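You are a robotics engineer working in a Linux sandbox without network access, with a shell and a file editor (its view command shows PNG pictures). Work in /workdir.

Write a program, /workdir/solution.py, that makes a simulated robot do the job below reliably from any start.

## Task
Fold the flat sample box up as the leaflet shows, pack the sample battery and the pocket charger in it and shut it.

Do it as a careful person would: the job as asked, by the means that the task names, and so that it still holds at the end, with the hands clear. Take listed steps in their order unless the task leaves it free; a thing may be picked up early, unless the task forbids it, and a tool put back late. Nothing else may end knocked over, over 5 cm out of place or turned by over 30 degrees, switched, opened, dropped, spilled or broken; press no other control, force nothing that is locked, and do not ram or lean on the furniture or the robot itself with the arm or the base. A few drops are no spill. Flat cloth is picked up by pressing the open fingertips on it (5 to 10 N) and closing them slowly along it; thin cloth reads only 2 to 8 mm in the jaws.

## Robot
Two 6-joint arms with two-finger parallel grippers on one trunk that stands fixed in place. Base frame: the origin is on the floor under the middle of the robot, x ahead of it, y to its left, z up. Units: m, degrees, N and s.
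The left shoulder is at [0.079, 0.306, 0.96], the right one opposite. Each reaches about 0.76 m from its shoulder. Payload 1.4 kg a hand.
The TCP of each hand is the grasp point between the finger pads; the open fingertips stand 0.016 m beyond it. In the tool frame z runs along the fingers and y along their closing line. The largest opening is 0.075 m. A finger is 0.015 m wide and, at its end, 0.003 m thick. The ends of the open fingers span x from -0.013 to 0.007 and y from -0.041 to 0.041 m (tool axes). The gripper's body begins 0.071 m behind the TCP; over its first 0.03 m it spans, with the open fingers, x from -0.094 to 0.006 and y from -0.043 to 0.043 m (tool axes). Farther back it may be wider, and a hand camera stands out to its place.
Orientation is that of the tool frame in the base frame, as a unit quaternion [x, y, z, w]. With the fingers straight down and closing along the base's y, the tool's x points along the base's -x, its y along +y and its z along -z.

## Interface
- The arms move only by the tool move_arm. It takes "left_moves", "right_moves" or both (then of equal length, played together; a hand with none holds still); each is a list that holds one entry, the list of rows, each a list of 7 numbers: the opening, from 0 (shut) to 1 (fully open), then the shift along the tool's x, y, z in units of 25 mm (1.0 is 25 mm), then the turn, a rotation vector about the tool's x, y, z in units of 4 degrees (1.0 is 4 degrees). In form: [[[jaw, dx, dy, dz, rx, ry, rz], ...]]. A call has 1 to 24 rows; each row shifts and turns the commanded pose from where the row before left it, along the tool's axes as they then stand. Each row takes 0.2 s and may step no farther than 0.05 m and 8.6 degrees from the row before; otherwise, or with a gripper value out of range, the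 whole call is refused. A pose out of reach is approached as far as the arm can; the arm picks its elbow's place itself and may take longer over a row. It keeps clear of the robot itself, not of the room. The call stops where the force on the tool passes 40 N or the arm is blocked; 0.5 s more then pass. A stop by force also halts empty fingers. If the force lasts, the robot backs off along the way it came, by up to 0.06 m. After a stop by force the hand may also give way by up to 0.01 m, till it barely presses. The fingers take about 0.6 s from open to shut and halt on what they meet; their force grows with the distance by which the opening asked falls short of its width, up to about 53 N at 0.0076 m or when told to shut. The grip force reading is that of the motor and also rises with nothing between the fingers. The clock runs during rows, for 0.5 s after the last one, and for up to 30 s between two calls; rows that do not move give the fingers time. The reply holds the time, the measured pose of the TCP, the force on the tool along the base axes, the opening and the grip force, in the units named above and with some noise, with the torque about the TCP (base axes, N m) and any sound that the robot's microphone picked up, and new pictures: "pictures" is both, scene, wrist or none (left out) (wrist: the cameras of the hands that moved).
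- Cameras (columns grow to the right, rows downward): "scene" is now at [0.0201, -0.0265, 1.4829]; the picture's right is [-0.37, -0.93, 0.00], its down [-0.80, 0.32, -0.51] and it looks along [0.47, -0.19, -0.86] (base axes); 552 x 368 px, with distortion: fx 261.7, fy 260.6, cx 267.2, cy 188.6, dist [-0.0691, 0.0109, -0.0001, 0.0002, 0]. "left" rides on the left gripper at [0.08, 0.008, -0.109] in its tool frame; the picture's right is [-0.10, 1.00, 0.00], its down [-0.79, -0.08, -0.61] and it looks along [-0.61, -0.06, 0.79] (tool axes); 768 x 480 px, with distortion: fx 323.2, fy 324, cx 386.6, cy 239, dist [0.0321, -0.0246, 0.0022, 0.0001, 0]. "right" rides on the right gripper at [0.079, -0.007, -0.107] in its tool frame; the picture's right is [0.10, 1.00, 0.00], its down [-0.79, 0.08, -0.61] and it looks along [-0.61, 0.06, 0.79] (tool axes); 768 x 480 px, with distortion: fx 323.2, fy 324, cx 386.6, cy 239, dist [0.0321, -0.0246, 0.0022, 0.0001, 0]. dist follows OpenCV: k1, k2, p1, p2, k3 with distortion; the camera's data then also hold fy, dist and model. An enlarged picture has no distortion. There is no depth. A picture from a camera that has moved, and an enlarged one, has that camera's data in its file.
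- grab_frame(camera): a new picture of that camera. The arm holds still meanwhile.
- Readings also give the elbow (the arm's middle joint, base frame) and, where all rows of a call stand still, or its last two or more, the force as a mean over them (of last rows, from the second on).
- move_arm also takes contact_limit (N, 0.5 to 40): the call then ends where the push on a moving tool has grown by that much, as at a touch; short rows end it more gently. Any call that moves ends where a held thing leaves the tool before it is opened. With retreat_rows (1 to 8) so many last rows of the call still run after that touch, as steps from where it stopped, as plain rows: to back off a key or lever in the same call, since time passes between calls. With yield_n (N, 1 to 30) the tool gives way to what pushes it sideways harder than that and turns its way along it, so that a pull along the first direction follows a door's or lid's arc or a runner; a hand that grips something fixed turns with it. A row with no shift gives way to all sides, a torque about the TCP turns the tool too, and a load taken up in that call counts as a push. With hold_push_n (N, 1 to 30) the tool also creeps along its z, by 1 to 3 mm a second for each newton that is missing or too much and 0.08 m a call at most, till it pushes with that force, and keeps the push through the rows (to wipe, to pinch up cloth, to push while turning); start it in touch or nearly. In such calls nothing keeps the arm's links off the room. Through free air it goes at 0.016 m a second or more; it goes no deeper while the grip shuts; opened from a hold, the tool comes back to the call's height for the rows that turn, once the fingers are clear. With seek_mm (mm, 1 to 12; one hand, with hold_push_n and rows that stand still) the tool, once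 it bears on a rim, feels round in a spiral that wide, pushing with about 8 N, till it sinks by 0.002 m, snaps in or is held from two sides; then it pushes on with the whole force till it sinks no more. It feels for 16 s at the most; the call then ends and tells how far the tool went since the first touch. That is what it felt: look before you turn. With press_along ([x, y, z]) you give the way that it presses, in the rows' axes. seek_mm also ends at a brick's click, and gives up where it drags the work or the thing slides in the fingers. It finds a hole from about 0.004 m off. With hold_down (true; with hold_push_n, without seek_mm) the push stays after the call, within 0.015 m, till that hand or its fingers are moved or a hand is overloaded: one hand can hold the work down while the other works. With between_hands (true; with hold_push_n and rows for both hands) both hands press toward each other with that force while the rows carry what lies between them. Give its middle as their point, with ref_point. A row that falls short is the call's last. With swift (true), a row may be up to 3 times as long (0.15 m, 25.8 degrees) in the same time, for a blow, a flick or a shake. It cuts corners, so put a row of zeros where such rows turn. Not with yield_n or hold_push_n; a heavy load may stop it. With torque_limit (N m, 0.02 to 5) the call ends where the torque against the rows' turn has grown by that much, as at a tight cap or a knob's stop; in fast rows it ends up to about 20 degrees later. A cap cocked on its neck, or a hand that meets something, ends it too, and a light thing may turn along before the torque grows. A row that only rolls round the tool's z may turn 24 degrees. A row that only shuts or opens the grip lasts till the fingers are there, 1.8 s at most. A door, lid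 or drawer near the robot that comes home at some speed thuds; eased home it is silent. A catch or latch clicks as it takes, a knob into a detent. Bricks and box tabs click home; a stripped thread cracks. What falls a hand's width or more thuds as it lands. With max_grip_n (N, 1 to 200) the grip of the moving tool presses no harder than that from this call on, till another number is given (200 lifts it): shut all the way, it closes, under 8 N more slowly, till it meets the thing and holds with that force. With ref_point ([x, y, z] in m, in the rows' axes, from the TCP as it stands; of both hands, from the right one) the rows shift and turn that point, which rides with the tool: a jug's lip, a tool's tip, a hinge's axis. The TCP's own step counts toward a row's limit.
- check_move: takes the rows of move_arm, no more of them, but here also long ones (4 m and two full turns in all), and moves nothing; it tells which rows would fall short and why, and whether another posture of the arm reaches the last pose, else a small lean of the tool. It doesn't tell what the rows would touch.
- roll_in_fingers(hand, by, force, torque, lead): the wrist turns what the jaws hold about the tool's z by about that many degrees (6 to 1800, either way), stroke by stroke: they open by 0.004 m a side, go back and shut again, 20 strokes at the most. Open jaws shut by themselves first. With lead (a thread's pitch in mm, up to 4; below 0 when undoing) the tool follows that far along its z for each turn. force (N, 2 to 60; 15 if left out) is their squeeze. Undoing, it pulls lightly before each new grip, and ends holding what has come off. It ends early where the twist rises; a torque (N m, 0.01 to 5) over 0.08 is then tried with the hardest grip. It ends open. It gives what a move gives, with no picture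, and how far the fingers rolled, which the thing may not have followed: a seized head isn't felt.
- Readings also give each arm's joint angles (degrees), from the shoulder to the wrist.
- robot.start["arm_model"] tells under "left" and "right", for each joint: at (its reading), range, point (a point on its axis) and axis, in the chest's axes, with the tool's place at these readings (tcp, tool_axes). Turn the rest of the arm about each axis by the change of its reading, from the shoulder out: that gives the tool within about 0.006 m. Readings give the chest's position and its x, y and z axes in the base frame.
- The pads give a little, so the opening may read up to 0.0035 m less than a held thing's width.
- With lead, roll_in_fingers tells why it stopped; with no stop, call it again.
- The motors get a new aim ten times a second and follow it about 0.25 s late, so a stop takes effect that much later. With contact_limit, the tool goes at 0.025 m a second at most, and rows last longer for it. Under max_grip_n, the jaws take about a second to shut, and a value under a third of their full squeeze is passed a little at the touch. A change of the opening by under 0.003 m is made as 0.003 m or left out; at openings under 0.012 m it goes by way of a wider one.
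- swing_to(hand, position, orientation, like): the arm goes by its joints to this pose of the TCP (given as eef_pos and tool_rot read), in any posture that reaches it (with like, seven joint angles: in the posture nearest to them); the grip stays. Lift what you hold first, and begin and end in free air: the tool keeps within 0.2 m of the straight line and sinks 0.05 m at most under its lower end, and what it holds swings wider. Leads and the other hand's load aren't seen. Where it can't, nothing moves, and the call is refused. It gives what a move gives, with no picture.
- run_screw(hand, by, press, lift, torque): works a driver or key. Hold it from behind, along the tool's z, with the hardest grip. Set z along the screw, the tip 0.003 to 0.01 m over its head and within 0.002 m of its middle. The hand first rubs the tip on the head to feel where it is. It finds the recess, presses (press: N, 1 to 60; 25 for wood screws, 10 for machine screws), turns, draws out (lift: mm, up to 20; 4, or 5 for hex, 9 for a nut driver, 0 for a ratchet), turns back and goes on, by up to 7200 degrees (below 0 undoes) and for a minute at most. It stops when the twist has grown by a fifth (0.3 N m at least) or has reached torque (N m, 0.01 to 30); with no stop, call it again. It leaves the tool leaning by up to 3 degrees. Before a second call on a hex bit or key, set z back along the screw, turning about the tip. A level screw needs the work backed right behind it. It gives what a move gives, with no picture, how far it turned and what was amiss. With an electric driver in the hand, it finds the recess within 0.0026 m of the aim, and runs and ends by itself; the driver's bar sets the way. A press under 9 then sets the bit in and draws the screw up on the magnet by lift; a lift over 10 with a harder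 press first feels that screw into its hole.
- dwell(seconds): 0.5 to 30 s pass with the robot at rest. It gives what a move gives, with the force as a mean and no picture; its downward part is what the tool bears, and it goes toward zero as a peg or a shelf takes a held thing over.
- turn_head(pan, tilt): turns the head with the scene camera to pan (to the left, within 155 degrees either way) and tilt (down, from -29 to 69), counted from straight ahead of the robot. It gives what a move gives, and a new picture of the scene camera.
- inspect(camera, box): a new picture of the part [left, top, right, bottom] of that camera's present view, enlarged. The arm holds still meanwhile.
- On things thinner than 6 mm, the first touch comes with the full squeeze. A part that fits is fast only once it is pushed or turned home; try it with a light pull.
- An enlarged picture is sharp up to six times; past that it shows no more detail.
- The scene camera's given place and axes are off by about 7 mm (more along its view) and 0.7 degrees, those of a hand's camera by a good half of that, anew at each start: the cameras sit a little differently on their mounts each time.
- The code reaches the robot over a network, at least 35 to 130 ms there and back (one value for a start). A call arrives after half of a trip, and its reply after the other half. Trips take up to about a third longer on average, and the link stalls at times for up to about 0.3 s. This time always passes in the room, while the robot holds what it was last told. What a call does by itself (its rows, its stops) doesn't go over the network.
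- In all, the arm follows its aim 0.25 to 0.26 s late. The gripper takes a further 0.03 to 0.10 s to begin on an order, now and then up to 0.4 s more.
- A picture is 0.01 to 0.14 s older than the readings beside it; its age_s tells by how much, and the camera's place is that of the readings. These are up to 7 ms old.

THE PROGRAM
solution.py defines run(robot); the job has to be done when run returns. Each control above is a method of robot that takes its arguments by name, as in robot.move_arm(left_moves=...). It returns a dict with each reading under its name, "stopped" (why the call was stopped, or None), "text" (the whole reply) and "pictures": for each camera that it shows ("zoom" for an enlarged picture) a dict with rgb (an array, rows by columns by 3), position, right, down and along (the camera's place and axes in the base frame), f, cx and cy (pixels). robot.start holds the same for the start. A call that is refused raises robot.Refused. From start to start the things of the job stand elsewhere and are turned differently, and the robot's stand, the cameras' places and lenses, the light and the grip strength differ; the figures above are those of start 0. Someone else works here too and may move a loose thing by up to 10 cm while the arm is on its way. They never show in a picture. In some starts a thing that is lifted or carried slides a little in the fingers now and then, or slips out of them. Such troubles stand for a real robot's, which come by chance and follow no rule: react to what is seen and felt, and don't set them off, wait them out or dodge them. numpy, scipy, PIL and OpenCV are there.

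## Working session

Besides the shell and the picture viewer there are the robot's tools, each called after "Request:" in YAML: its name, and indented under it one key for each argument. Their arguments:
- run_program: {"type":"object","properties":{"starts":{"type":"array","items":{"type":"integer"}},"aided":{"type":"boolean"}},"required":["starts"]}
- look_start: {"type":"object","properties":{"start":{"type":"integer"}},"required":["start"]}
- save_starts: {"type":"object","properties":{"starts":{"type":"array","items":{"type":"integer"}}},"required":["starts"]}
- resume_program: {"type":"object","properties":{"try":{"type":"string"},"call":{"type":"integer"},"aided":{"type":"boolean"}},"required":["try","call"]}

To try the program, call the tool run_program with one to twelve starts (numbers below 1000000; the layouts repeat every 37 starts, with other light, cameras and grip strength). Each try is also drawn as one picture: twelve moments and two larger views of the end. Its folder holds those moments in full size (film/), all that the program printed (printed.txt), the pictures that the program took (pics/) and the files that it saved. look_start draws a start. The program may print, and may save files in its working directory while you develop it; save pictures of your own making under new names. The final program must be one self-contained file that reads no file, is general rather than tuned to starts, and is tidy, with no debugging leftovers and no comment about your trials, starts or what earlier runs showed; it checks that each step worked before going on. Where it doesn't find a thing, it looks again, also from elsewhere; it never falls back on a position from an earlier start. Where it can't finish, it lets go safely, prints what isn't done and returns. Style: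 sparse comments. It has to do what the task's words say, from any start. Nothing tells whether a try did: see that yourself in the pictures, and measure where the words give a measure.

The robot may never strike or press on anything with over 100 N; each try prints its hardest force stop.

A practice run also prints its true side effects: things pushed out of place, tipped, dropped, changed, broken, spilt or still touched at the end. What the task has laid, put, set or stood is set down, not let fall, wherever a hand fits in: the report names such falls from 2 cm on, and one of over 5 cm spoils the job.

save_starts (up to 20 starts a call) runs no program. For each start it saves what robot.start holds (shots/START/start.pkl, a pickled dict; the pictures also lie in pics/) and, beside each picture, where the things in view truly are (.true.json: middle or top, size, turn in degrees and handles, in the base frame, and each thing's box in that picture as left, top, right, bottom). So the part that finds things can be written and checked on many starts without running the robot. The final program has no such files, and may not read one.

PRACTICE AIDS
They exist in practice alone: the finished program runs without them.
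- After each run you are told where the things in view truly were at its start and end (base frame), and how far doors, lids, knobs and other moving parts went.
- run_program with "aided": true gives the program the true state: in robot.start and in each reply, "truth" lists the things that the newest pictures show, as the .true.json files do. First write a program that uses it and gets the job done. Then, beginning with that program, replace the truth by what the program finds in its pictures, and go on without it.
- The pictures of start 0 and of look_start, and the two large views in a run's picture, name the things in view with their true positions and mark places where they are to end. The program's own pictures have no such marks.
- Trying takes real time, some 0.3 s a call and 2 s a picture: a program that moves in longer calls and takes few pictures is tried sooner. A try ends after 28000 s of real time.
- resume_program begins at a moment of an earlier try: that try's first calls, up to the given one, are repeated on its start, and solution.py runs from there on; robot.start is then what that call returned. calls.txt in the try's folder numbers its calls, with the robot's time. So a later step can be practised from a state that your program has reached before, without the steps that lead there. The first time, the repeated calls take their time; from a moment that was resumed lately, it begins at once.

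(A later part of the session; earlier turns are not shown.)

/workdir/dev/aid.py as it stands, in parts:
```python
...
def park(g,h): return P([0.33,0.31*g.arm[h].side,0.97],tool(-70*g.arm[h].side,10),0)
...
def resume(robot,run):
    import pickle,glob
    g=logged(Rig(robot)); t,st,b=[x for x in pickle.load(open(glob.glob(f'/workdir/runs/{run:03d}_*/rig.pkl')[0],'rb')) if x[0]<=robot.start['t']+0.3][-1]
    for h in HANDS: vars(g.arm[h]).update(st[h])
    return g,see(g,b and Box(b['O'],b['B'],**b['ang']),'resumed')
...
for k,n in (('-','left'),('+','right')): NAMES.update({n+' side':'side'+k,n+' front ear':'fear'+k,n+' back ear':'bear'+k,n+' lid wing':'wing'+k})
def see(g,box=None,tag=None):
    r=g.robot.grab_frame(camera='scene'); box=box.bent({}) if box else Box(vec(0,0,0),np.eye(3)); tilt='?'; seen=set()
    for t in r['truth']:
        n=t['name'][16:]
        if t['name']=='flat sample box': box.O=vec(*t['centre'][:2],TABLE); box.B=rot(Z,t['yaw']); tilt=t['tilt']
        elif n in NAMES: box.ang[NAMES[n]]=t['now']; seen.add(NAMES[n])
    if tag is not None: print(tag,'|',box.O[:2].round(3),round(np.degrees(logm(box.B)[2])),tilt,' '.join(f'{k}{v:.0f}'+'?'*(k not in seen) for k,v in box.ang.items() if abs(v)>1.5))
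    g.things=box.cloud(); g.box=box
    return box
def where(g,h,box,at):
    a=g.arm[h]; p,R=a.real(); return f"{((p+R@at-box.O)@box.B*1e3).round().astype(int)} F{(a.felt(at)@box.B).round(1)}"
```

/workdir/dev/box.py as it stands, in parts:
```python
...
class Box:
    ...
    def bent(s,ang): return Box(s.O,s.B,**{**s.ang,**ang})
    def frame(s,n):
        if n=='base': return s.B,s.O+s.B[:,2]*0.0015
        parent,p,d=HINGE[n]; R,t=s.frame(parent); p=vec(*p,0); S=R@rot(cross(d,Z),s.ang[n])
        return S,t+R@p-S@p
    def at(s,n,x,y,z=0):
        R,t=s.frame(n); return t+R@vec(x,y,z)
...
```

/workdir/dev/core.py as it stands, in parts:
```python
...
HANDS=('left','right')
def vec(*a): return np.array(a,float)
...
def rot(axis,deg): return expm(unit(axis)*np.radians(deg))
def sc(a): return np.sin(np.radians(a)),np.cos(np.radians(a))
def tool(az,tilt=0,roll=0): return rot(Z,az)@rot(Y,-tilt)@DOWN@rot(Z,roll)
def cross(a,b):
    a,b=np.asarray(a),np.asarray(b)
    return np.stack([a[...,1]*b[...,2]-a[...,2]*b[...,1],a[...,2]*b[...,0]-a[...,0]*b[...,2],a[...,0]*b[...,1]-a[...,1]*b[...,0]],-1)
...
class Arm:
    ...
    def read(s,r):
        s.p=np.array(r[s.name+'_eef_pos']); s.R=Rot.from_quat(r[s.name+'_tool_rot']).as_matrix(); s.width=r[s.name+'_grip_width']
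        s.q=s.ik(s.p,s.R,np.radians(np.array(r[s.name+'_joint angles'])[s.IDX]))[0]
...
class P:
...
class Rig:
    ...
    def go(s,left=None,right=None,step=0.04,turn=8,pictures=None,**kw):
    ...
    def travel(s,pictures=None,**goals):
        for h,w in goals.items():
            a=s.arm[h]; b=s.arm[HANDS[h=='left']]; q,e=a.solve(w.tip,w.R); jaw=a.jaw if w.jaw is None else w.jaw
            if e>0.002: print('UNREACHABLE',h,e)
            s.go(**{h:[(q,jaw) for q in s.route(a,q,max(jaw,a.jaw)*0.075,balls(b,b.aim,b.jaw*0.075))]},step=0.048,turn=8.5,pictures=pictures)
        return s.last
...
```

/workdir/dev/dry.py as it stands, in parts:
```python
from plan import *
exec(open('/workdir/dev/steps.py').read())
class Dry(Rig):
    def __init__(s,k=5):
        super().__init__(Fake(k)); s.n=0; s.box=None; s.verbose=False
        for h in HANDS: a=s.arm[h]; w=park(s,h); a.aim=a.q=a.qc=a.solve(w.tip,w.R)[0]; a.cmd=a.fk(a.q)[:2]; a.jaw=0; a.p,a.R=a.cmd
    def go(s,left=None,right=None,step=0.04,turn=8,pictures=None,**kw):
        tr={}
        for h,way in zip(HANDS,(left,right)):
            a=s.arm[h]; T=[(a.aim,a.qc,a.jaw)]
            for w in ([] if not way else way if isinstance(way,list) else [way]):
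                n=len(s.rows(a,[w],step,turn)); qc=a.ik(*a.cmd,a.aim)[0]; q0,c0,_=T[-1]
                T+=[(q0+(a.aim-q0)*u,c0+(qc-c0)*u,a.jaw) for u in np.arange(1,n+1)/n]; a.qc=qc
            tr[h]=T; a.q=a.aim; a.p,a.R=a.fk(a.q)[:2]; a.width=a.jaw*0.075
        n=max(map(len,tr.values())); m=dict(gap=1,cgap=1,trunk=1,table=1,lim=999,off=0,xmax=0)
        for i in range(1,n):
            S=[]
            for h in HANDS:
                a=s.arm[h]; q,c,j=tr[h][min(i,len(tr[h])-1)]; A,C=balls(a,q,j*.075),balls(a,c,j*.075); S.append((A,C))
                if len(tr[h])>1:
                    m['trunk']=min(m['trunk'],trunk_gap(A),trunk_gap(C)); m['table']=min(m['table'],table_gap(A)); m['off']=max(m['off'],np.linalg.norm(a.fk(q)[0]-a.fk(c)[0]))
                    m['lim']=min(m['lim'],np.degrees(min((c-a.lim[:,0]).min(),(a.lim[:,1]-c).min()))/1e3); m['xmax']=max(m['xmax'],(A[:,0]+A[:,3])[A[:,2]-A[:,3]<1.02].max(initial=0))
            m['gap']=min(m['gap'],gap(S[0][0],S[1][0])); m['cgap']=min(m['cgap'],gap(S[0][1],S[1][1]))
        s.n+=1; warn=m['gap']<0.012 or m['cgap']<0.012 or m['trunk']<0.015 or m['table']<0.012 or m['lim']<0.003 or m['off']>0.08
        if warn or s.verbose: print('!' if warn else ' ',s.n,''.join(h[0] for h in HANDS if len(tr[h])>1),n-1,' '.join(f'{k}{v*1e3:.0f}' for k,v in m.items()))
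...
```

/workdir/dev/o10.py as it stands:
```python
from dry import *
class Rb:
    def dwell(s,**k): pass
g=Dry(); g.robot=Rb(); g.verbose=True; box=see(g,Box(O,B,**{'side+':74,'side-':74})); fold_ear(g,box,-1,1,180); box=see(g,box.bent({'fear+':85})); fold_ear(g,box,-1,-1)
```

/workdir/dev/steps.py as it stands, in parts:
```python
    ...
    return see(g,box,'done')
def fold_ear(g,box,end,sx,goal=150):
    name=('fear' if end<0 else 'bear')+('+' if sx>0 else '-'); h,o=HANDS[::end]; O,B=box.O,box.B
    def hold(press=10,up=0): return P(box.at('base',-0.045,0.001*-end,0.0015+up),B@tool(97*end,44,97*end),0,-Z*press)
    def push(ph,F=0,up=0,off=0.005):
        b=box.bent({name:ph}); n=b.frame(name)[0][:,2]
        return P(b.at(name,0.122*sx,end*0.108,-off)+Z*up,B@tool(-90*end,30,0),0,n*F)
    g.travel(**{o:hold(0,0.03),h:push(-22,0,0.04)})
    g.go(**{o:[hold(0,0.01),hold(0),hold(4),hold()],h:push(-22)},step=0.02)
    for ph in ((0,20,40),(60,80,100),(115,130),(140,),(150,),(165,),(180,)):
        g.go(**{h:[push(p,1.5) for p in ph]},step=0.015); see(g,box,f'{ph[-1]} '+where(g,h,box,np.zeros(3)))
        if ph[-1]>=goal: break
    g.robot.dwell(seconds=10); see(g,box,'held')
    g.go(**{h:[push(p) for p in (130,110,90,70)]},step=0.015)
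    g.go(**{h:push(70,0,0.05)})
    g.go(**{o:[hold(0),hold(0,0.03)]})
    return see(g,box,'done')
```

```bash
cd /workdir && python3 - <<'EOF'
s=open('dev/steps.py').read()
s=s[:s.index('def fold_ear')]+'''def fold_ear(g,box,end,sx,goal=158):
    k='+' if sx>0 else '-'; name=('fear' if end<0 else 'bear')+k; h,o=HANDS[::end]
    spot,T=((-0.016,0.049),(74,42,-21)) if sx>0 else ((0.012,0.05),(92,41,58))
    def hold(press=10,up=0): return P(box.at('base',spot[0],-end*spot[1],0.0015+up),box.B@tool(T[0]*end,T[1],T[2]*end),0,-Z*press)
    def grip(ph,jaw=0.04,up=0,side=85,turn=None):
        b=box.bent({name:ph,'side'+k:side}); F=box.bent({name:ph if turn is None else turn,'side'+k:side}).frame(name)[0]
        z=-F[:,0]*sx; x=F[:,1]*end*sx
        return P(b.at(name,0.1235*sx,end*0.108)-z*up,np.c_[x,cross(z,x),z],jaw)
    now=box.ang['side'+k]
    g.travel(**{o:hold(0,0.03),h:grip(0,0.5,0.04,now,12)})
    g.go(**{o:[hold(0,0.01),hold(0),hold(4),hold()],h:grip(0,0.5,0,now,12)},step=0.02)
    g.go(**{h:[grip(10,0.04,0,now)]*4}); see(g,box,'gripped '+where(g,h,box,np.zeros(3)))
    for ph in ((25,40),(55,70,85,100),(115,130),(145,goal)):
        g.go(**{h:[grip(p) for p in ph]},step=0.015); see(g,box,f'{ph[-1]} '+where(g,h,box,np.zeros(3)))
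    g.robot.dwell(seconds=10); see(g,box,'held')
    g.go(**{h:[grip(p) for p in (135,120,105,90)]+[grip(90,0.4,side=80)]*3+[grip(90,0.4,0.05,side=80)]},step=0.02)
    g.go(**{o:[hold(0),hold(0,0.03)]})
    return see(g,box,'done')
'''
open('dev/steps.py','w').write(s)
EOF
cat > dev/e15.py <<'EOF'
def run(robot):
    g,box=resume(robot,31); box.ang['side+']=65
    try:
      box=fold_ear(g,box,-1,1)
      box=fold_ear(g,box,-1,-1)
      g.travel(right=park(g,'right'),left=park(g,'left'))
      box=see(g,box,'ears'); robot.inspect(camera='scene',box=[220,160,355,250])
    except Stop: see(g,box,'stopped')
EOF
sed -i 's/fold_ear(g,box,-1,1,180)/fold_ear(g,box,-1,1)/' dev/o10.py; cd dev; python3 o10.py; cd ..; ./mk e15; grep -n -B3 -A3 grab_frame runs/031_start5/calls.txt | sed -n 20,45p
```

```text
  1 l 13 gap248 cgap248 trunk116 table60 lim20 off0 xmax468
UNREACHABLE right 0.08057111248575058
  2 r 11 gap124 cgap124 trunk185 table140 lim7 off0 xmax643
UNREACHABLE right 0.02729777067203351
! 3 lr 7 gap126 cgap126 trunk88 table30 lim0 off67 xmax652
UNREACHABLE right 0.08596837201359114
UNREACHABLE right 0.0859683720135855
UNREACHABLE right 0.08596837201358908
UNREACHABLE right 0.08596837201359002
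! 4 r 4 gap127 cgap149 trunk194 table113 lim0 off0 xmax652
UNREACHABLE right 0.2525601973764219
UNREACHABLE right 0.2500155695799685
! 5 r 21 gap90 cgap115 trunk126 table-164 lim0 off0 xmax651
UNREACHABLE right 0.24850986006103062
UNREACHABLE right 0.24813657062245692
UNREACHABLE right 0.24891965030335117
UNREACHABLE right 0.25080577598412424
! 6 r 8 gap73 cgap85 trunk126 table-165 lim0 off0 xmax577
UNREACHABLE right 0.25366817282193416
UNREACHABLE right 0.25731476320926494
! 7 r 4 gap43 cgap52 trunk126 table-164 lim0 off0 xmax577
UNREACHABLE right 0.2615004973386249
UNREACHABLE right 0.26538910668719046
! 8 r 4 gap44 cgap48 trunk126 table-158 lim0 off0 xmax577
UNREACHABLE right 0.25938233417382656
UNREACHABLE right 0.25531674243559893
UNREACHABLE right 0.25205884715054916
UNREACHABLE right 0.24970689623844344
UNREACHABLE right 0.24818489060794563
UNREACHABLE right 0.24817217360289265
UNREACHABLE right 0.248172127537208
UNREACHABLE right 0.2960677026790677
! 9 r 13 gap44 cgap48 trunk125 table-165 lim0 off0 xmax581
  10 l 3 gap95 cgap95 trunk88 table30 lim46 off34 xmax410
  11 l 8 gap81 cgap81 trunk125 table54 lim51 off0 xmax530
! 12 r 22 gap19 cgap19 trunk52 table-146 lim3 off0 xmax610
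  13 lr 6 gap154 cgap154 trunk52 table48 lim12 off48 xmax530
  14 r 4 gap161 cgap175 trunk63 table106 lim11 off0 xmax347
  15 r 5 gap128 cgap154 trunk72 table110 lim18 off0 xmax435
  16 r 8 gap53 cgap75 trunk67 table118 lim51 off0 xmax463
  17 r 4 gap34 cgap41 trunk68 table118 lim50 off0 xmax457
  18 r 4 gap26 cgap25 trunk78 table113 lim50 off0 xmax428
  19 r 15 gap27 cgap26 trunk52 table114 lim47 off0 xmax463
  20 l 3 gap84 cgap84 trunk134 table48 lim52 off24 xmax530
20-20 34.0 s move_arm
21:21 34.1 s grab_frame
22-22 35.5 s move_arm
23:23 35.6 s grab_frame
24-24 37.0 s move_arm
25:25 37.1 s grab_frame
26-26 38.1 s move_arm
27:27 38.2 s grab_frame
28-28 39.2 s move_arm
29:29 39.3 s grab_frame
30-30 40.3 s move_arm
31:31 40.4 s grab_frame
32-32 41.2 s move_arm
33:33 41.3 s grab_frame
34-34 42.1 s move_arm
35:35 42.2 s grab_frame
36-36 44.0 s move_arm
37:37 44.0 s grab_frame
38-38 45.7 s move_arm
39-39 47.9 s move_arm
40-40 51.2 s move_arm
41:41 51.2 s grab_frame
42-42 54.1 s move_arm
43-43 56.5 s move_arm
44-44 58.4 s move_arm
45-45 60.0 s move_arm
```

```bash
cd /workdir && python3 - <<'EOF'
s=open('dev/steps.py').read()
s=s.replace("F=box.bent({name:ph if turn is None else turn,'side'+k:side})","F=box.bent({name:ph if turn is None else turn,'side'+k:86})")
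s=s.replace("g.go(**{h:[grip(10,0.04,0,now)]*4})","g.go(**{h:[grip(10,0.25,0,(now+85)/2)]*2+[grip(10)]*3})")
open('dev/steps.py','w').write(s)
EOF
cd dev; python3 o10.py | grep -v '^ '; cd ..; ./mk e15; grep -n -A28 ' 119\.[0-9] s\| 12[0-9]\.[0-9] s' runs/031_start5/calls.txt | head -40
```

```text
85:85 120.3 s move_arm
86:86 122.6 s move_arm
87-87 133.2 s dwell
88-88 133.2 s grab_frame
89-89 135.3 s move_arm
90-90 136.5 s move_arm
91-91 136.6 s grab_frame
92-92 139.4 s move_arm
93-93 142.3 s move_arm
94-94 142.4 s grab_frame
95-95 146.4 s move_arm
96-96 148.7 s move_arm
97-97 150.8 s move_arm
98-98 152.6 s move_arm
99-99 152.7 s grab_frame
100-100 154.5 s move_arm
101-101 154.6 s grab_frame
102-102 155.7 s move_arm
103-103 155.8 s grab_frame
104-104 156.6 s move_arm
105-105 156.7 s grab_frame
106-106 157.5 s move_arm
107-107 157.6 s grab_frame
108-108 158.5 s move_arm
109-109 158.6 s grab_frame
110-110 159.4 s move_arm
111-111 159.5 s grab_frame
112-112 170.2 s dwell
113-113 170.2 s grab_frame
114-114 172.9 s move_arm
```

Request:
resume_program:
  try: "031_start5"
  call: 94
  aided: true

```text
start 5: the program ran to its end; ended at 172 s after 18 calls; force stops 0; side effects: sb box right front ear is still touched; picture: runs/032_start5/film.png
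truly, at the start (base frame, m): flat sample box middle [0.386, -0.048, 0.741], turned 0.0 degrees; sample battery middle [0.291, 0.3, 0.748], turned 130.0 degrees; flat sample box inside top [0.386, -0.047, 0.743], turned 0.0 degrees; pocket charger middle [0.467, -0.303, 0.749], turned -81.0 degrees; flat sample box left lid wing middle [0.282, 0.141, 0.741], turned to 0.0 degrees (shut 90.0, open 0.0); flat sample box lid middle [0.386, 0.138, 0.741], turned to -0.0 degrees (shut 90.0, open 0.0); flat sample box left back ear middle [0.27, 0.044, 0.741], turned to 0.0 degrees (shut 90.0, open 0.0); flat sample box lid flap middle [0.386, 0.224, 0.741], turned to -0.0 degrees (shut 90.0, open 0.0); flat sample box back wall middle [0.386, 0.047, 0.741], turned to -0.0 degrees (shut 90.0, open 0.0); flat sample box right lid wing middle [0.489, 0.141, 0.741], turned to 0.0 degrees (shut 90.0, open 0.0); flat sample box left side middle [0.27, -0.049, 0.741], turned to -0.0 degrees (shut 90.0, open 0.0); flat sample box right back ear middle [0.501, 0.044, 0.741], turned to 0.0 degrees (shut 90.0, open 0.0); flat sample box right side middle [0.502, -0.048, 0.741], turned to -0.0 degrees (shut 90.0, open 0.0); flat sample box left front ear middle [0.271, -0.141, 0.741], turned to -0.0 degrees (shut 90.0, open 0.0); flat sample box front wall middle [0.386, -0.144, 0.741], turned to -0.0 degrees (shut 90.0, open 0.0); flat sample box inner wall middle [0.386, -0.208, 0.741], turned to -0.0 degrees (shut 90.0, open 0.0)
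truly, at the end (base frame, m): flat sample box middle [0.388, -0.049, 0.742], turned 1.0 degrees; sample battery middle [0.291, 0.3, 0.748], turned 130.0 degrees; flat sample box inside top [0.388, -0.048, 0.743], turned 1.0 degrees; pocket charger middle [0.467, -0.303, 0.749], turned -81.0 degrees; flat sample box right front ear middle [0.457, -0.091, 0.773], turned to 132.1 degrees (shut 90.0, open 0.0); flat sample box back wall middle [0.386, 0.046, 0.742], turned to -0.0 degrees (shut 90.0, open 0.0); flat sample box right side middle [0.478, -0.048, 0.771], turned to 84.2 degrees (shut 90.0, open 0.0); flat sample box left back ear middle [0.292, 0.041, 0.77], turned to 0.0 degrees (shut 90.0, open 0.0); flat sample box left side middle [0.294, -0.052, 0.77], turned to 74.6 degrees (shut 90.0, open 0.0); flat sample box front wall middle [0.39, -0.145, 0.742], turned to 0.0 degrees (shut 90.0, open 0.0); flat sample box right back ear middle [0.476, 0.045, 0.771], turned to -0.1 degrees (shut 90.0, open 0.0); flat sample box wall top middle [0.391, -0.178, 0.742], turned to -0.0 degrees (shut 90.0, open 0.0); flat sample box lid middle [0.384, 0.137, 0.742], turned to -0.0 degrees (shut 90.0, open 0.0); flat sample box inner wall middle [0.392, -0.21, 0.742], turned to -0.0 degrees (shut 90.0, open 0.0); flat sample box left front ear middle [0.296, -0.144, 0.769], turned to 0.0 degrees (shut 90.0, open 0.0); flat sample box left lid wing middle [0.281, 0.137, 0.742], turned to 0.0 degrees (shut 90.0, open 0.0)
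truly, parts that move: flat sample box left lid wing turns from 90 (shut) to 0 (open) degrees: 0 at the start, 0 to 0 on the way, 0 at the end; flat sample box lid turns from 90 (shut) to 0 (open) degrees: -0 at the start, -0 to -0 on the way, -0 at the end; flat sample box left back ear turns from 90 (shut) to 0 (open) degrees: 0 at the start, 0 to 0 on the way, 0 at the end; flat sample box lid flap turns from 90 (shut) to 0 (open) degrees: -0 at the start, -0 to -0 on the way, 0 at the end; flat sample box back wall turns from 90 (shut) to 0 (open) degrees: -0 at the start, -0 to -0 on the way, -0 at the end; flat sample box right lid wing turns from 90 (shut) to 0 (open) degrees: 0 at the start, 0 to 0 on the way, 0 at the end; flat sample box left side turns from 90 (shut) to 0 (open) degrees: -0 at the start, -0 to 126.6 on the way, 74.6 at the end; flat sample box right back ear turns from 90 (shut) to 0 (open) degrees: 0 at the start, -0.1 to 0 on the way, -0.1 at the end
resumed | [ 0.389 -0.048] 2 0 side+65? side-75
gripped [  81 -109   35] F[ 0.1 -0.2  1.4] | [ 0.389 -0.049] 2 0 side+86 fear+11 side-75
40 [ 58 -99  38] F[0.3 0.  1.3] | [ 0.389 -0.049] 2 0 side+85 fear+40 side-75
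100 [ 44 -54  42] F[ 0.5 -0.5  0. ] | [ 0.389 -0.049] 2 0 side+82 fear+99 side-75
130 [ 54 -32  40] F[ 0.4 -0.6  0.4] | [ 0.389 -0.049] 2 0 side+82 fear+129 side-75
158 [ 70 -20  37] F[ 0.4 -0.6  0.9] | [ 0.388 -0.05 ] 1 0 side+83 fear+157 side-75
held | [ 0.388 -0.05 ] 1 0 side+83 fear+157 side-75
STOP right stopped in row 4 (right hand): the held thing left the tool; the commanded pose is now the measured one []
stopped | [ 0.388 -0.049] 1 0 side+84 fear+132 side-75
```

```bash
cd /workdir && python3 - <<'EOF'
s=open('dev/steps.py').read()
s=s.replace("[grip(p) for p in (135,120,105,90)]+[grip(90,0.4,side=80)]*3","[grip(goal,0.1)]+[grip(p,j) for p,j in ((135,0.1),(120,0.2),(105,0.2),(92,0.3))]+[grip(90,0.4,side=80)]*2")
s+='''def lift_front(g,box):
    O,B=box.O,box.B; u=-B[:,1]; a=g.arm['right']
    def hold(f,press=12,up=0): return P(box.at('base',0,0.02,0.0015+up),B@tool(-90,40,-60),0,u*f-Z*press)
    def pad(point,corner,rock,yaw,F,ramp=6,jaw=1):
        R=rot(cross(u,Z),-ramp)@B@rot(Z,yaw)@tool(0,rock)
        return P(point,R,jaw,F,vec(0.0075*corner,0.0375*jaw*np.sign(u@R[:,1]),0))
    def rim(th,r=0.1892):
        e=min(11,th/2); return box.bent(dict(front=th,top=e,inner=e)).at('inner',0.015,-r,-0.0015)
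    def push(th):
        s,c=sc(th+15); return pad(rim(th)-min(14,5+th/5)*1e-3*(Z+0.15*u)-0.013*B[:,0],1,30,-6,(-2.5*u+Z*c),min(12,4+th/5),1 if th<45 else 0.5)
    out=rim(0)+u*0.008
    g.travel(left=hold(0,0,0.03),right=pad(out+Z*0.03,-1,10,9,0*u))
    w=pad(out,-1,-2,9,-3*Z)
    g.go(left=[hold(0,0,0.01),hold(0,0),hold(0,4),hold(0)],right=[pad(out+Z*0.012,-1,2,9,0*u),pad(out,-1,-2,9,0*u),w,w],step=0.02)
    w=pad(rim(0),-1,-2,9,-4.5*u-Z)
    g.go(left=[hold(2),hold(3)],right=[pad(rim(0),-1,-2,9,-3*u-2*Z),w,w],step=0.02); see(g,box,where(g,'right',box,w.at))
    F=1.5*Z-4.5*u; w=push(15)
    g.go(right=[pad(rim(2),-1,0,9,F),pad(rim(4),-1,25,9,F),pad(rim(5),-1,25,-9,F),w],step=0.01,turn=5)
    for th in ((25,35),(50,65),(80,90)):
        see(g,box,where(g,'right',box,w.at)); w=push(th[-1]); g.go(right=[push(t) for t in th],step=0.015,turn=5)
    see(g,box,where(g,'right',box,w.at)); g.robot.dwell(seconds=5)
    free=lambda th,up=0:pad(rim(th)-0.012*Z+Z*up,1,30,-6,0*u,12,0.5)
    g.go(left=[hold(1)],right=[free(75),free(60),free(45),free(35)],step=0.015); see(g,box,'released')
    g.go(right=[free(35,0.06)])
    return see(g,box,'done')
def roll_front(g,box):
    O,B=box.O,box.B; u=-B[:,1]; a=g.arm['right']
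    def hold(f,press=12,up=0): return P(box.at('base',0,0.02,0.0015+up),B@tool(-90,40,-60),0,u*f-Z*press)
    def pose(f,t,i,F=0,pull=0,lean=0,jaw=1,r=0.042,off=0):
        b=box.bent(dict(front=f,top=t,inner=i)); S=b.frame('inner')[0]; R=rot(cross(u,Z),-lean)@B@tool(0,15)
        return P(b.at('inner',0,-0.1316-r,-0.003-off),R,jaw,S[:,2]*F-S[:,1]*pull,vec(0.005,-0.0375*jaw*np.sign(u@R[:,1]),0))
    w=pose(40,0,0,off=0.01,lean=10,jaw=0.3); w.tip=w.tip+u*0.03
    g.travel(right=w)
    for way in ([pose(45,0,0,lean=10,jaw=0.3),pose(65,5,5,1,lean=10,jaw=0.3),pose(88,10,10,2,lean=10,jaw=0.3)],
                [pose(90,30,15,3.5,lean=10,jaw=0.3)],[pose(90,50,20,4,1,lean=5,jaw=0.6)],[pose(90,70,20,4,1)],[pose(90,90,20,4,1)],
                [pose(90,90,40,4,1)],[pose(90,90,60,4,1,jaw=0.9)],[pose(90,90,75,4,1,jaw=0.6)]):
        g.go(right=way,step=0.012,turn=5); see(g,box,where(g,'right',box,way[-1].at),('scene','left'))
    w=P(box.at('base',0,-0.063,0.018),B@tool(0,15),0)
    g.go(right=[w]*5,step=0.012,max_grip_n=20); print(g.last['text'][-300:]); see(g,box,where(g,'right',box,w.at)+f' {a.width}',('scene','left'))
    w.jaw=0.6; g.go(right=[w]*3); see(g,box,'open',('scene','left'))
    w.tip=w.tip+Z*0.08; g.go(right=w,left=[hold(0,0),hold(0,0,0.04)])
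    return see(g,box,'done')
'''
open('dev/steps.py','w').write(s)
s=open('dev/aid.py').read()
s=s.replace("""def see(g,box=None,tag=None):
    r=g.robot.grab_frame(camera='scene'); box""","""def see(g,box=None,tag=None,cams=('scene',)):
    truth=sum((g.robot.grab_frame(camera=c)['truth'] for c in cams),[]); box""").replace("""tilt='?'; seen=set()
    for t in r['truth']:""","""tilt='?'; seen=set()
    for t in truth:""").replace("' '.join(f'{k}{v:.0f}'+'?'*(k not in seen) for k,v in box.ang.items() if abs(v)>1.5))","' '.join(f'{k}{v:.0f}' for k,v in box.ang.items() if abs(v)>1.5 and k in seen))")
open('dev/aid.py','w').write(s)
s=open('dev/dry.py').read()
s=s.replace("def see(g,box=None,tag=None):","def see(g,box=None,tag=None,cams=0):")
s=s.replace("s.n=0;","s.robot=Rb(); s.last={'text':''}; s.n=0;").replace("class Dry","class Rb:\n    def dwell(s,**k): pass\n    def inspect(s,**k): pass\nclass Dry")
open('dev/dry.py','w').write(s)
EOF
cat > dev/o10.py <<'EOF'
from dry import *
g=Dry(); g.verbose=True; box=see(g,Box(O,B,**{'side+':74,'side-':74,'fear+':90,'fear-':90})); lift_front(g,box); box=see(g,box.bent({'front':55})); roll_front(g,box)
EOF
cd dev; python3 o10.py
```

```text
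  1 l 12 gap261 cgap261 trunk123 table79 lim19 off0 xmax527
  2 r 11 gap101 cgap101 trunk95 table115 lim18 off0 xmax498
  3 lr 8 gap100 cgap100 trunk103 table49 lim51 off62 xmax538
  4 lr 4 gap92 cgap98 trunk105 table49 lim52 off53 xmax538
  5 r 15 gap91 cgap90 trunk67 table76 lim40 off27 xmax535
  6 r 4 gap74 cgap72 trunk70 table115 lim42 off16 xmax451
  7 r 5 gap56 cgap70 trunk77 table149 lim45 off16 xmax449
  8 r 5 gap16 cgap36 trunk87 table170 lim52 off16 xmax449
  9 lr 12 gap18 cgap50 trunk85 table49 lim45 off58 xmax512
  10 r 2 gap109 cgap133 trunk98 table169 lim48 off0 xmax463
  11 r 4 gap136 cgap165 trunk92 table138 lim53 off0 xmax483
  12 r 14 gap56 cgap70 trunk94 table142 lim53 off9 xmax484
  13 r 3 gap39 cgap46 trunk108 table175 lim56 off10 xmax479
  14 r 2 gap34 cgap26 trunk98 table163 lim56 off10 xmax478
  15 r 3 gap20 cgap18 trunk90 table153 lim55 off11 xmax478
! 16 r 2 gap11 cgap39 trunk82 table136 lim56 off18 xmax479
! 17 r 2 gap12 cgap48 trunk79 table123 lim58 off24 xmax479
  18 r 2 gap19 cgap56 trunk78 table113 lim60 off27 xmax479
  19 r 1 gap26 cgap70 trunk78 table108 lim62 off28 xmax479
  20 r 7 gap27 cgap67 trunk79 table106 lim63 off19 xmax477

  21 r 3 gap19 cgap50 trunk81 table106 lim64 off0 xmax474
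  22 lr 3 gap33 cgap35 trunk90 table49 lim49 off29 xmax512
```

```bash
cd /workdir && sed -i "s/P(box.at('base',0,0.02,0.0015+up),B@tool(-90,40,-60)/P(box.at('base',0,0.025,0.0015+up),B@tool(-90,46,-65)/" dev/steps.py && cd dev && python3 o10.py | sed -n '3p;8p;15,17p' && cd .. && cat > dev/e15.py <<'EOF'
def run(robot):
    g,box=resume(robot,31); box.ang['side+']=65
    try:
      box=fold_ear(g,box,-1,1,152)
      box=fold_ear(g,box,-1,-1,152)
      g.travel(right=park(g,'right'),left=park(g,'left'))
      box=see(g,box,'ears'); robot.inspect(camera='scene',box=[220,160,355,250])
      box=lift_front(g,box)
      box=roll_front(g,box)
      g.travel(right=park(g,'right'),left=park(g,'left'))
      box=see(g,box,'rolled'); robot.inspect(camera='scene',box=[220,160,355,250])
    except Stop: see(g,box,'stopped')
EOF
./mk e15
```

```text
  3 lr 7 gap107 cgap107 trunk99 table39 lim49 off63 xmax538
  8 r 5 gap33 cgap59 trunk87 table170 lim52 off16 xmax449
  15 r 3 gap38 cgap38 trunk90 table153 lim55 off11 xmax478
  16 r 2 gap29 cgap56 trunk82 table136 lim56 off18 xmax479
  17 r 2 gap21 cgap67 trunk79 table123 lim58 off24 xmax479
```

Request:
resume_program:
  try: "031_start5"
  call: 94
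  aided: true

```text
start 5: the program ran to its end; ended at 270 s after 96 calls; force stops 0; side effects: none; picture: runs/033_start5/film.png
truly, at the start (base frame, m): flat sample box middle [0.386, -0.048, 0.741], turned 0.0 degrees; sample battery middle [0.291, 0.3, 0.748], turned 130.0 degrees; flat sample box inside top [0.386, -0.047, 0.743], turned 0.0 degrees; pocket charger middle [0.467, -0.303, 0.749], turned -81.0 degrees; flat sample box left lid wing middle [0.282, 0.141, 0.741], turned to 0.0 degrees (shut 90.0, open 0.0); flat sample box lid middle [0.386, 0.138, 0.741], turned to -0.0 degrees (shut 90.0, open 0.0); flat sample box left back ear middle [0.27, 0.044, 0.741], turned to 0.0 degrees (shut 90.0, open 0.0); flat sample box lid flap middle [0.386, 0.224, 0.741], turned to -0.0 degrees (shut 90.0, open 0.0); flat sample box back wall middle [0.386, 0.047, 0.741], turned to -0.0 degrees (shut 90.0, open 0.0); flat sample box right lid wing middle [0.489, 0.141, 0.741], turned to 0.0 degrees (shut 90.0, open 0.0); flat sample box left side middle [0.27, -0.049, 0.741], turned to -0.0 degrees (shut 90.0, open 0.0); flat sample box right back ear middle [0.501, 0.044, 0.741], turned to 0.0 degrees (shut 90.0, open 0.0); flat sample box right side middle [0.502, -0.048, 0.741], turned to -0.0 degrees (shut 90.0, open 0.0); flat sample box left front ear middle [0.271, -0.141, 0.741], turned to -0.0 degrees (shut 90.0, open 0.0); flat sample box front wall middle [0.386, -0.144, 0.741], turned to -0.0 degrees (shut 90.0, open 0.0); flat sample box inner wall middle [0.386, -0.208, 0.741], turned to -0.0 degrees (shut 90.0, open 0.0)
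truly, at the end (base frame, m): flat sample box middle [0.383, -0.034, 0.742], turned 0.0 degrees; sample battery middle [0.291, 0.3, 0.748], turned 130.0 degrees; flat sample box inside top [0.383, -0.032, 0.743], turned 0.0 degrees; pocket charger middle [0.467, -0.303, 0.749], turned -81.0 degrees; flat sample box inner wall middle [0.382, -0.128, 0.824], turned to 24.8 degrees (shut 90.0, open 0.0); flat sample box lid flap middle [0.384, 0.239, 0.741], turned to 0.0 degrees (shut 90.0, open 0.0); flat sample box wall top middle [0.382, -0.134, 0.793], turned to 22.3 degrees (shut 90.0, open 0.0); flat sample box left lid wing middle [0.28, 0.156, 0.742], turned to 0.0 degrees (shut 90.0, open 0.0); flat sample box lid middle [0.383, 0.153, 0.741], turned to 0.0 degrees (shut 90.0, open 0.0); flat sample box front wall middle [0.382, -0.117, 0.766], turned to 55.4 degrees (shut 90.0, open 0.0); flat sample box left front ear middle [0.317, -0.097, 0.777], turned to 89.3 degrees (shut 90.0, open 0.0); flat sample box right front ear middle [0.448, -0.097, 0.777], turned to 89.8 degrees (shut 90.0, open 0.0); flat sample box right lid wing middle [0.487, 0.155, 0.742], turned to 0.0 degrees (shut 90.0, open 0.0); flat sample box left back ear middle [0.289, 0.059, 0.769], turned to 0.0 degrees (shut 90.0, open 0.0); flat sample box back wall middle [0.383, 0.062, 0.742], turned to -0.0 degrees (shut 90.0, open 0.0); flat sample box left side middle [0.289, -0.033, 0.77], turned to 74.9 degrees (shut 90.0, open 0.0)
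truly, parts that move: flat sample box left lid wing turns from 90 (shut) to 0 (open) degrees: 0 at the start, 0 to 0 on the way, 0 at the end; flat sample box lid turns from 90 (shut) to 0 (open) degrees: -0 at the start, -0 to -0 on the way, 0 at the end; flat sample box left back ear turns from 90 (shut) to 0 (open) degrees: 0 at the start, 0 to 0 on the way, 0 at the end; flat sample box lid flap turns from 90 (shut) to 0 (open) degrees: -0 at the start, -0 to -0 on the way, 0 at the end; flat sample box back wall turns from 90 (shut) to 0 (open) degrees: -0 at the start, -0 to -0 on the way, -0 at the end; flat sample box right lid wing turns from 90 (shut) to 0 (open) degrees: 0 at the start, 0 to 0 on the way, 0 at the end; flat sample box left side turns from 90 (shut) to 0 (open) degrees: -0 at the start, -0 to 85.2 on the way, 74.9 at the end; flat sample box right back ear turns from 90 (shut) to 0 (open) degrees: 0 at the start, -0.1 to 0 on the way, -0.1 at the end
ar+90 side-83 fear-127
152 [-69 -25  42] F[ 0.3 -0.3 -0.9] | [ 0.388 -0.05 ] 1 0 side+78 fear+90 side-84 fear-150
held | [ 0.388 -0.051] 1 0 side+78 fear+90 side-84 fear-150
done | [ 0.388 -0.051] 1 0 side+78 fear+90 side-75 fear-89
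ears | [ 0.388 -0.051] 1 0 fear+90 side-75 fear-89
[  16 -183    1] F[-0.1  2.7 -1.2] | [ 0.388 -0.051] 1 0 side+78 fear+90 side-75 fear-89
[   4 -175   40] F[0.3 1.7 0.2] | [ 0.388 -0.051] 1 0 front14 top8 inner7 side+78 fear+90 side-75 fear-89
[   4 -153   75] F[-1.1  2.9  1.8] | [ 0.388 -0.051] 1 0 front31 top10 inner9 side+78 fear+90 side-75 fear-89
[  5 -86 109] F[-0.5  0.8 -0.1] | [ 0.388 -0.051] 1 0 front72 top8 inner7 side+78 fear+90 side-75 fear-89
[  3 -40 111] F[ 0.1  1.9 -1.7] | [ 0.388 -0.051] 1 0 front94 top11 inner9 side+78 fear+106 side-75 fear-103
released | [ 0.388 -0.051] 1 0 front52 top2 side+78 fear+90 side-75 fear-89
done | [ 0.388 -0.051] 1 0 front52 top2 side+78 fear+90 side-75 fear-89
[ -2 -57 108] F[-0.2  1.1 -0.7] | [ 0.388 -0.051] 1 0 front91 top6 inner5 side+78 fear+93 side-75 fear-92
[ -3 -36 101] F[ 0.4  2.3 -4.5] | [ 0.388 -0.051] 1 0 front95 top16 inner13 side+77 fear+118 side-74 fear-110
[ -2 -18  85] F[ 0.9  1.4 -5.2] | [ 0.388 -0.051] 1 0 front96 top42 inner14 side+77 fear+123 side-73 fear-114
[ -2 -13  77] F[ 1.7  1.  -9.9] | [ 0.388 -0.051] 1 0 front97 top48 inner18 side+76 fear+128 side-74 fear-122
[ -3 -11  71] F[  3.    1.6 -15.8] | [ 0.388 -0.051] 1 0 front97 top42 inner31 side+75 fear+128 side-75 fear-124
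[ -1 -14  68] F[  4.4   2.  -20.9] | [ 0.388 -0.051] 1 0 front97 top37 inner40 side+75 fear+127 side-76 fear-125
[ -1 -15  66] F[  5.5   0.6 -23.7] | [ 0.388 -0.051] 1 0 front97 top36 inner43 side+75 fear+128 side-76 fear-126
[ -1 -16  65] F[  6.3  -1.5 -24.7] | [ 0.388 -0.051] 1 0 front97 top35 inner45 side+76 fear+128 side-77 fear-126
joint angles: [30.4, 26.5, 0.0, 110.0, 24.9, 91.3, 27.5]
right_elbow: [0.1791, -0.2301, 1.1958]
right joints allow a turn about the tool's z of: [90.0, -150.0]
chest position: [-0.0006, 0.0001, 0.9603]
chest axes: [[1.0, 0.0, 0.0006], [0.0, 1.0, 0.0], [-0.0006, 0.0, 1.0]]
head pan, tilt: [0.0, 60.1]
[  4 -37  63] F[  7.1   0.2 -23.8] 0.0429 | [ 0.388 -0.051] 1 0 front97 top33 inner49 side+77 fear+129 side-77 fear-127
open | [ 0.388 -0.051] 1 0 front97 top35 inner48 side+77 fear+130 side-78 fear-128
done | [ 0.383 -0.036] 0 0 front76 top27 inner29 side+76 fear+90 side-75 fear-89
rolled | [ 0.383 -0.034] 0 0 front55 top22 inner25 fear+90 side-75 fear-89
```

```bash
cd /workdir
cat runs/029_start5/printed.txt | cut -c1-150; cat runs/028_start5/printed.txt | cut -c1-150 | head -30
```

```text
start | [ 0.389 -0.048] 2 0 side-63
120 0 [-58 -33  44] F[ 2.9  0.6 -3.3] | [ 0.389 -0.048] 2 0 side+62 side-124
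  120 +1 | [ 0.389 -0.048] 2 0 side+62 side-66
120 0 [-55 -34  46] F[ 2.6  0.7 -3.7] | [ 0.389 -0.048] 2 0 side+62 side-126
  120 +1 | [ 0.389 -0.048] 2 0 side+62 side-68
120 0 [-57 -34  45] F[ 2.9  0.8 -3.8] | [ 0.389 -0.048] 2 0 side+62 side-124
  120 +1 | [ 0.389 -0.048] 2 0 side+62 side-70
120 10 [-56 -33  46] F[ 2.6  0.7 -4. ] | [ 0.389 -0.048] 2 0 side+62 side-125
  120 +1 | [ 0.389 -0.048] 2 0 side+62 side-74
120 30 [-54 -33  47] F[ 2.9  1.2 -4.6] | [ 0.388 -0.048] 3 0 side+62 side-126
  120 +1 | [ 0.388 -0.048] 3 0 side+62 side-75
120 120 [-54 -32  48] F[ 3.   1.4 -4.7] | [ 0.388 -0.049] 3 0 side+62 side-127
  120 +1 | [ 0.388 -0.049] 4 0 side+62 side-75
140 0 [-28 -41  39] F[ 1.2  0.6 -2.7] | [ 0.388 -0.049] 4 0 side+62 side-75
  140 +1 | [ 0.388 -0.049] 4 0 side+62 side-48
140 30 [-28 -40  39] F[ 0.4  0.2 -1.4] | [ 0.387 -0.049] 4 0 side+62 side-60
  140 +1 | [ 0.387 -0.049] 4 0 side+62 side-49
later | [ 0.387 -0.049] 4 0 side+62 side-48
later | [ 0.386 -0.049] 4 0 side+62 side-47
later | [ 0.386 -0.049] 4 0 side+62 side-47
start | [ 0.389 -0.048] 2 0 side-63
110 [-64 -34  54] F[ 3.   0.7 -4. ] | [ 0.389 -0.048] 2 0 side+62 side-113
120 [-57 -34  51] F[ 3.4  1.2 -5.3] | [ 0.389 -0.048] 2 0 side+62 side-120
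held [-57 -34  51] F[ 3.4  1.2 -5.3] | [ 0.389 -0.048] 2 0 side+62 side-121
  120 +0.5 | [ 0.389 -0.048] 2 0 side+62 side-71
  120 +2 | [ 0.389 -0.048] 2 0 side+62 side-71
  120 +8 | [ 0.388 -0.048] 3 0 side+62 side-71
110 [-61 -34  54] F[ 2.4  0.4 -3. ] | [ 0.388 -0.048] 3 0 side+62 side-116
120 [-56 -35  49] F[ 2.4  0.6 -3.7] | [ 0.388 -0.048] 3 0 side+62 side-123
  120 +0.5 | [ 0.388 -0.048] 3 0 side+62 side-72
  120 +2 | [ 0.388 -0.048] 3 0 side+62 side-72
  120 +8 | [ 0.388 -0.048] 3 0 side+62 side-72
110 [-57 -34  57] F[ 2.1  1.1 -4.4] | [ 0.388 -0.048] 3 0 side+62 side-72
120 [-52 -35  51] F[ 1.5  0.9 -3.3] | [ 0.388 -0.048] 3 0 side+62 side-72
130 [-48 -39  43] F[ 1.   0.9 -3. ] | [ 0.388 -0.048] 3 0 side+62 side-72
140 [-46 -40  34] F[ 0.4  0.3 -2. ] | [ 0.388 -0.048] 3 0 side+62 side-72
  140 +0.5 | [ 0.388 -0.048] 3 0 side+62 side-48
  140 +2 | [ 0.388 -0.048] 3 0 side+62 side-48
  140 +8 | [ 0.388 -0.048] 3 0 side+62 side-48
110 [-55 -35  58] F[ 2.   1.7 -5. ] | [ 0.388 -0.048] 3 0 side+62 side-57
120 [-50 -38  51] F[ 1.3  0.8 -3.1] | [ 0.388 -0.048] 3 0 side+62 side-57
130 [-46 -38  43] F[ 0.6  0.4 -1.9] | [ 0.388 -0.048] 3 0 side+62 side-57
140 [-45 -39  35] F[ 1.1  0.7 -3. ] | [ 0.388 -0.048] 3 0 side+62 side-57
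150 [-45 -41  26] F[ 1.2  1.2 -3.6] | [ 0.388 -0.048] 3 0 side+62 side-57
165 [-45 -42  11] F[ 1.1  1.1 -3.5] | [ 0.388 -0.048] 3 0 side+62 side-57
  165 +0.5 | [ 0.388 -0.048] 3 0 side+62 side-46
  165 +2 | [ 0.388 -0.048] 3 0 side+62 side-46
  165 +8 | [ 0.388 -0.048] 3 0 side+62 side-46
```

```bash
cd /workdir && cat > dev/e16.py <<'EOF'
def run(robot):
    g,box=resume(robot,31); box.ang['side+']=65; O,B=box.O,box.B
    try:
      for sx in (1,-1):
        u=B[:,0]*sx; h0=O+B@vec(0.0865*sx,-0.03,0.0015); a=g.arm['right']
        spot,T=((-0.058,-0.004),tool(0,28,90)) if sx>0 else ((0.002,0.032),tool(-115,27,-82))
        def hold(f,press=12,up=0): return P(O+B@vec(*spot,0.003+up),B@T,0,u*f-Z*press)
        def w(th,F=0,up=0):
            s,c=sc(th); t=Z*c-u*s; R=rot(cross(u,Z),-np.interp(th,(90,130),(15,5)))@B@tool(90,35)
            return P(h0+(u*c+Z*s)*0.04-t*0.0015+Z*up,R,0,t*F-(u*c+Z*s)*F*0.2*(th>100),vec(0.0075,-0.003*np.sign(u@R[:,1]),0))
        g.travel(left=hold(0,0,0.03),right=w(45,0,0.04)); g.go(left=[hold(0,0,0.01),hold(0,0),hold(0,4),hold(2)],right=w(45),step=0.02)
        g.go(right=[w(th,3) for th in (70,90,105)],step=0.015)
        for th,F in ((120,4),(130,5),(140,6),(148,6),(152,6)):
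            g.go(right=w(th,F),step=0.01); box=see(g,box,f'{th} '+where(g,'right',box,w(th).at))
        robot.dwell(seconds=12); see(g,box,'held')
        g.go(right=[w(t) for t in range(140,65,-15)]+[w(70)],step=0.015); g.go(right=w(70,0,0.05),left=[hold(0,0),hold(0,0,0.03)])
        box=see(g,box,'side'); g.travel(right=park(g,'right'),left=park(g,'left'))
      box=see(g,box,'sides'); robot.inspect(camera='scene',box=[220,160,355,250])
    except Stop: see(g,box,'stopped')
EOF
./mk e16
```

```text
(no output)
```

Request:
resume_program:
  try: "031_start5"
  call: 94
  aided: true

```text
start 5: the program ran to its end; ended at 217 s after 45 calls; force stops 0; side effects: none; picture: runs/034_start5/film.png
truly, at the start (base frame, m): flat sample box middle [0.386, -0.048, 0.741], turned 0.0 degrees; sample battery middle [0.291, 0.3, 0.748], turned 130.0 degrees; flat sample box inside top [0.386, -0.047, 0.743], turned 0.0 degrees; pocket charger middle [0.467, -0.303, 0.749], turned -81.0 degrees; flat sample box left lid wing middle [0.282, 0.141, 0.741], turned to 0.0 degrees (shut 90.0, open 0.0); flat sample box lid middle [0.386, 0.138, 0.741], turned to -0.0 degrees (shut 90.0, open 0.0); flat sample box left back ear middle [0.27, 0.044, 0.741], turned to 0.0 degrees (shut 90.0, open 0.0); flat sample box lid flap middle [0.386, 0.224, 0.741], turned to -0.0 degrees (shut 90.0, open 0.0); flat sample box back wall middle [0.386, 0.047, 0.741], turned to -0.0 degrees (shut 90.0, open 0.0); flat sample box right lid wing middle [0.489, 0.141, 0.741], turned to 0.0 degrees (shut 90.0, open 0.0); flat sample box left side middle [0.27, -0.049, 0.741], turned to -0.0 degrees (shut 90.0, open 0.0); flat sample box right back ear middle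 [0.501, 0.044, 0.741], turned to 0.0 degrees (shut 90.0, open 0.0); flat sample box right side middle [0.502, -0.048, 0.741], turned to -0.0 degrees (shut 90.0, open 0.0); flat sample box left front ear middle [0.271, -0.141, 0.741], turned to -0.0 degrees (shut 90.0, open 0.0); flat sample box front wall middle [0.386, -0.144, 0.741], turned to -0.0 degrees (shut 90.0, open 0.0); flat sample box inner wall middle [0.386, -0.208, 0.741], turned to -0.0 degrees (shut 90.0, open 0.0)
truly, at the end (base frame, m): flat sample box middle [0.389, -0.049, 0.742], turned 2.0 degrees; sample battery middle [0.291, 0.3, 0.748], turned 130.0 degrees; flat sample box inside top [0.389, -0.047, 0.743], turned 2.0 degrees; pocket charger middle [0.467, -0.303, 0.749], turned -81.0 degrees; flat sample box lid flap middle [0.378, 0.223, 0.741], turned to 0.0 degrees (shut 90.0, open 0.0); flat sample box inner wall middle [0.395, -0.209, 0.742], turned to -0.0 degrees (shut 90.0, open 0.0); flat sample box left front ear middle [0.301, -0.145, 0.77], turned to -1.0 degrees (shut 90.0, open 0.0); flat sample box wall top middle [0.394, -0.177, 0.742], turned to -0.0 degrees (shut 90.0, open 0.0); flat sample box left lid wing middle [0.278, 0.136, 0.742], turned to 0.0 degrees (shut 90.0, open 0.0); flat sample box lid middle [0.381, 0.137, 0.742], turned to -0.0 degrees (shut 90.0, open 0.0); flat sample box front wall middle [0.392, -0.144, 0.742], turned to 0.0 degrees (shut 90.0, open 0.0); flat sample box right front ear middle [0.484, -0.138, 0.77], turned to -1.1 degrees (shut 90.0, open 0.0); flat sample box right lid wing middle [0.484, 0.145, 0.742], turned to 0.0 degrees (shut 90.0, open 0.0); flat sample box left side middle [0.298, -0.052, 0.77], turned to 82.2 degrees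 (shut 90.0, open 0.0); flat sample box left back ear middle [0.294, 0.04, 0.77], turned to -1.0 degrees (shut 90.0, open 0.0); flat sample box back wall middle [0.385, 0.047, 0.742], turned to -0.0 degrees (shut 90.0, open 0.0)
truly, parts that move: flat sample box left lid wing turns from 90 (shut) to 0 (open) degrees: 0 at the start, 0 to 0 on the way, 0 at the end; flat sample box lid turns from 90 (shut) to 0 (open) degrees: -0 at the start, -0 to -0 on the way, -0 at the end; flat sample box left back ear turns from 90 (shut) to 0 (open) degrees: 0 at the start, -7 to 0 on the way, -1 at the end; flat sample box lid flap turns from 90 (shut) to 0 (open) degrees: -0 at the start, -0 to -0 on the way, 0 at the end; flat sample box back wall turns from 90 (shut) to 0 (open) degrees: -0 at the start, -0 to -0 on the way, -0 at the end; flat sample box right lid wing turns from 90 (shut) to 0 (open) degrees: 0 at the start, 0 to 0 on the way, 0 at the end; flat sample box left side turns from 90 (shut) to 0 (open) degrees: -0 at the start, -0 to 138.2 on the way, 82.2 at the end; flat sample box right back ear turns from 90 (shut) to 0 (open) degrees: 0 at the start, -5.4 to 0 on the way, -1.1 at the end
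resumed | [ 0.389 -0.048] 2 0 side-75
120 [ 57 -32  30] F[-1.9 -0.7 -1.2] | [ 0.389 -0.048] 2 0 side+134 side-64
130 [ 56 -32  29] F[-2.6 -0.3 -3.2] | [ 0.389 -0.048] 2 0 side+135 side-64
140 [ 55 -32  27] F[-2.6 -0.  -5.4] | [ 0.389 -0.048] 2 0 side+137 fear+-4 bear+-4 side-64
148 [ 56 -32  26] F[-2.2  0.4 -6.8] | [ 0.389 -0.048] 2 0 side+137 fear+-5 bear+-5 side-64
152 [ 59 -31  24] F[-2.2  0.2 -6.7] | [ 0.389 -0.048] 2 0 side+137 fear+-5 bear+-5 side-64
held | [ 0.389 -0.048] 2 0 side+137 fear+-5 bear+-5 side-64
side | [ 0.389 -0.048] 2 0 side+82 side-64
120 [-59 -28  41] F[ 2.3 -0.1 -3.3] | [ 0.389 -0.048] 2 0 side+81 side-125
130 [-54 -31  35] F[ 1.6 -0.7 -2.8] | [ 0.389 -0.048] 2 0 side+81 side-134
140 [-55 -31  31] F[ 3.1  0.9 -7.8] | [ 0.389 -0.048] 2 0 side+81 side-136 fear--4 bear--4
148 [-62 -31  23] F[ 3.3  0.3 -7.5] | [ 0.389 -0.048] 2 0 side+81 side-138 fear--6 bear--6
152 [-62 -31  23] F[  3.5   1.3 -10.1] | [ 0.389 -0.048] 2 0 side+81 side-138 fear--7 bear--7
held | [ 0.389 -0.048] 2 0 side+81 side-138 fear--7 bear--7
side | [ 0.389 -0.049] 2 0 side+80 side-82
sides | [ 0.389 -0.049] 2 0 side-82
```

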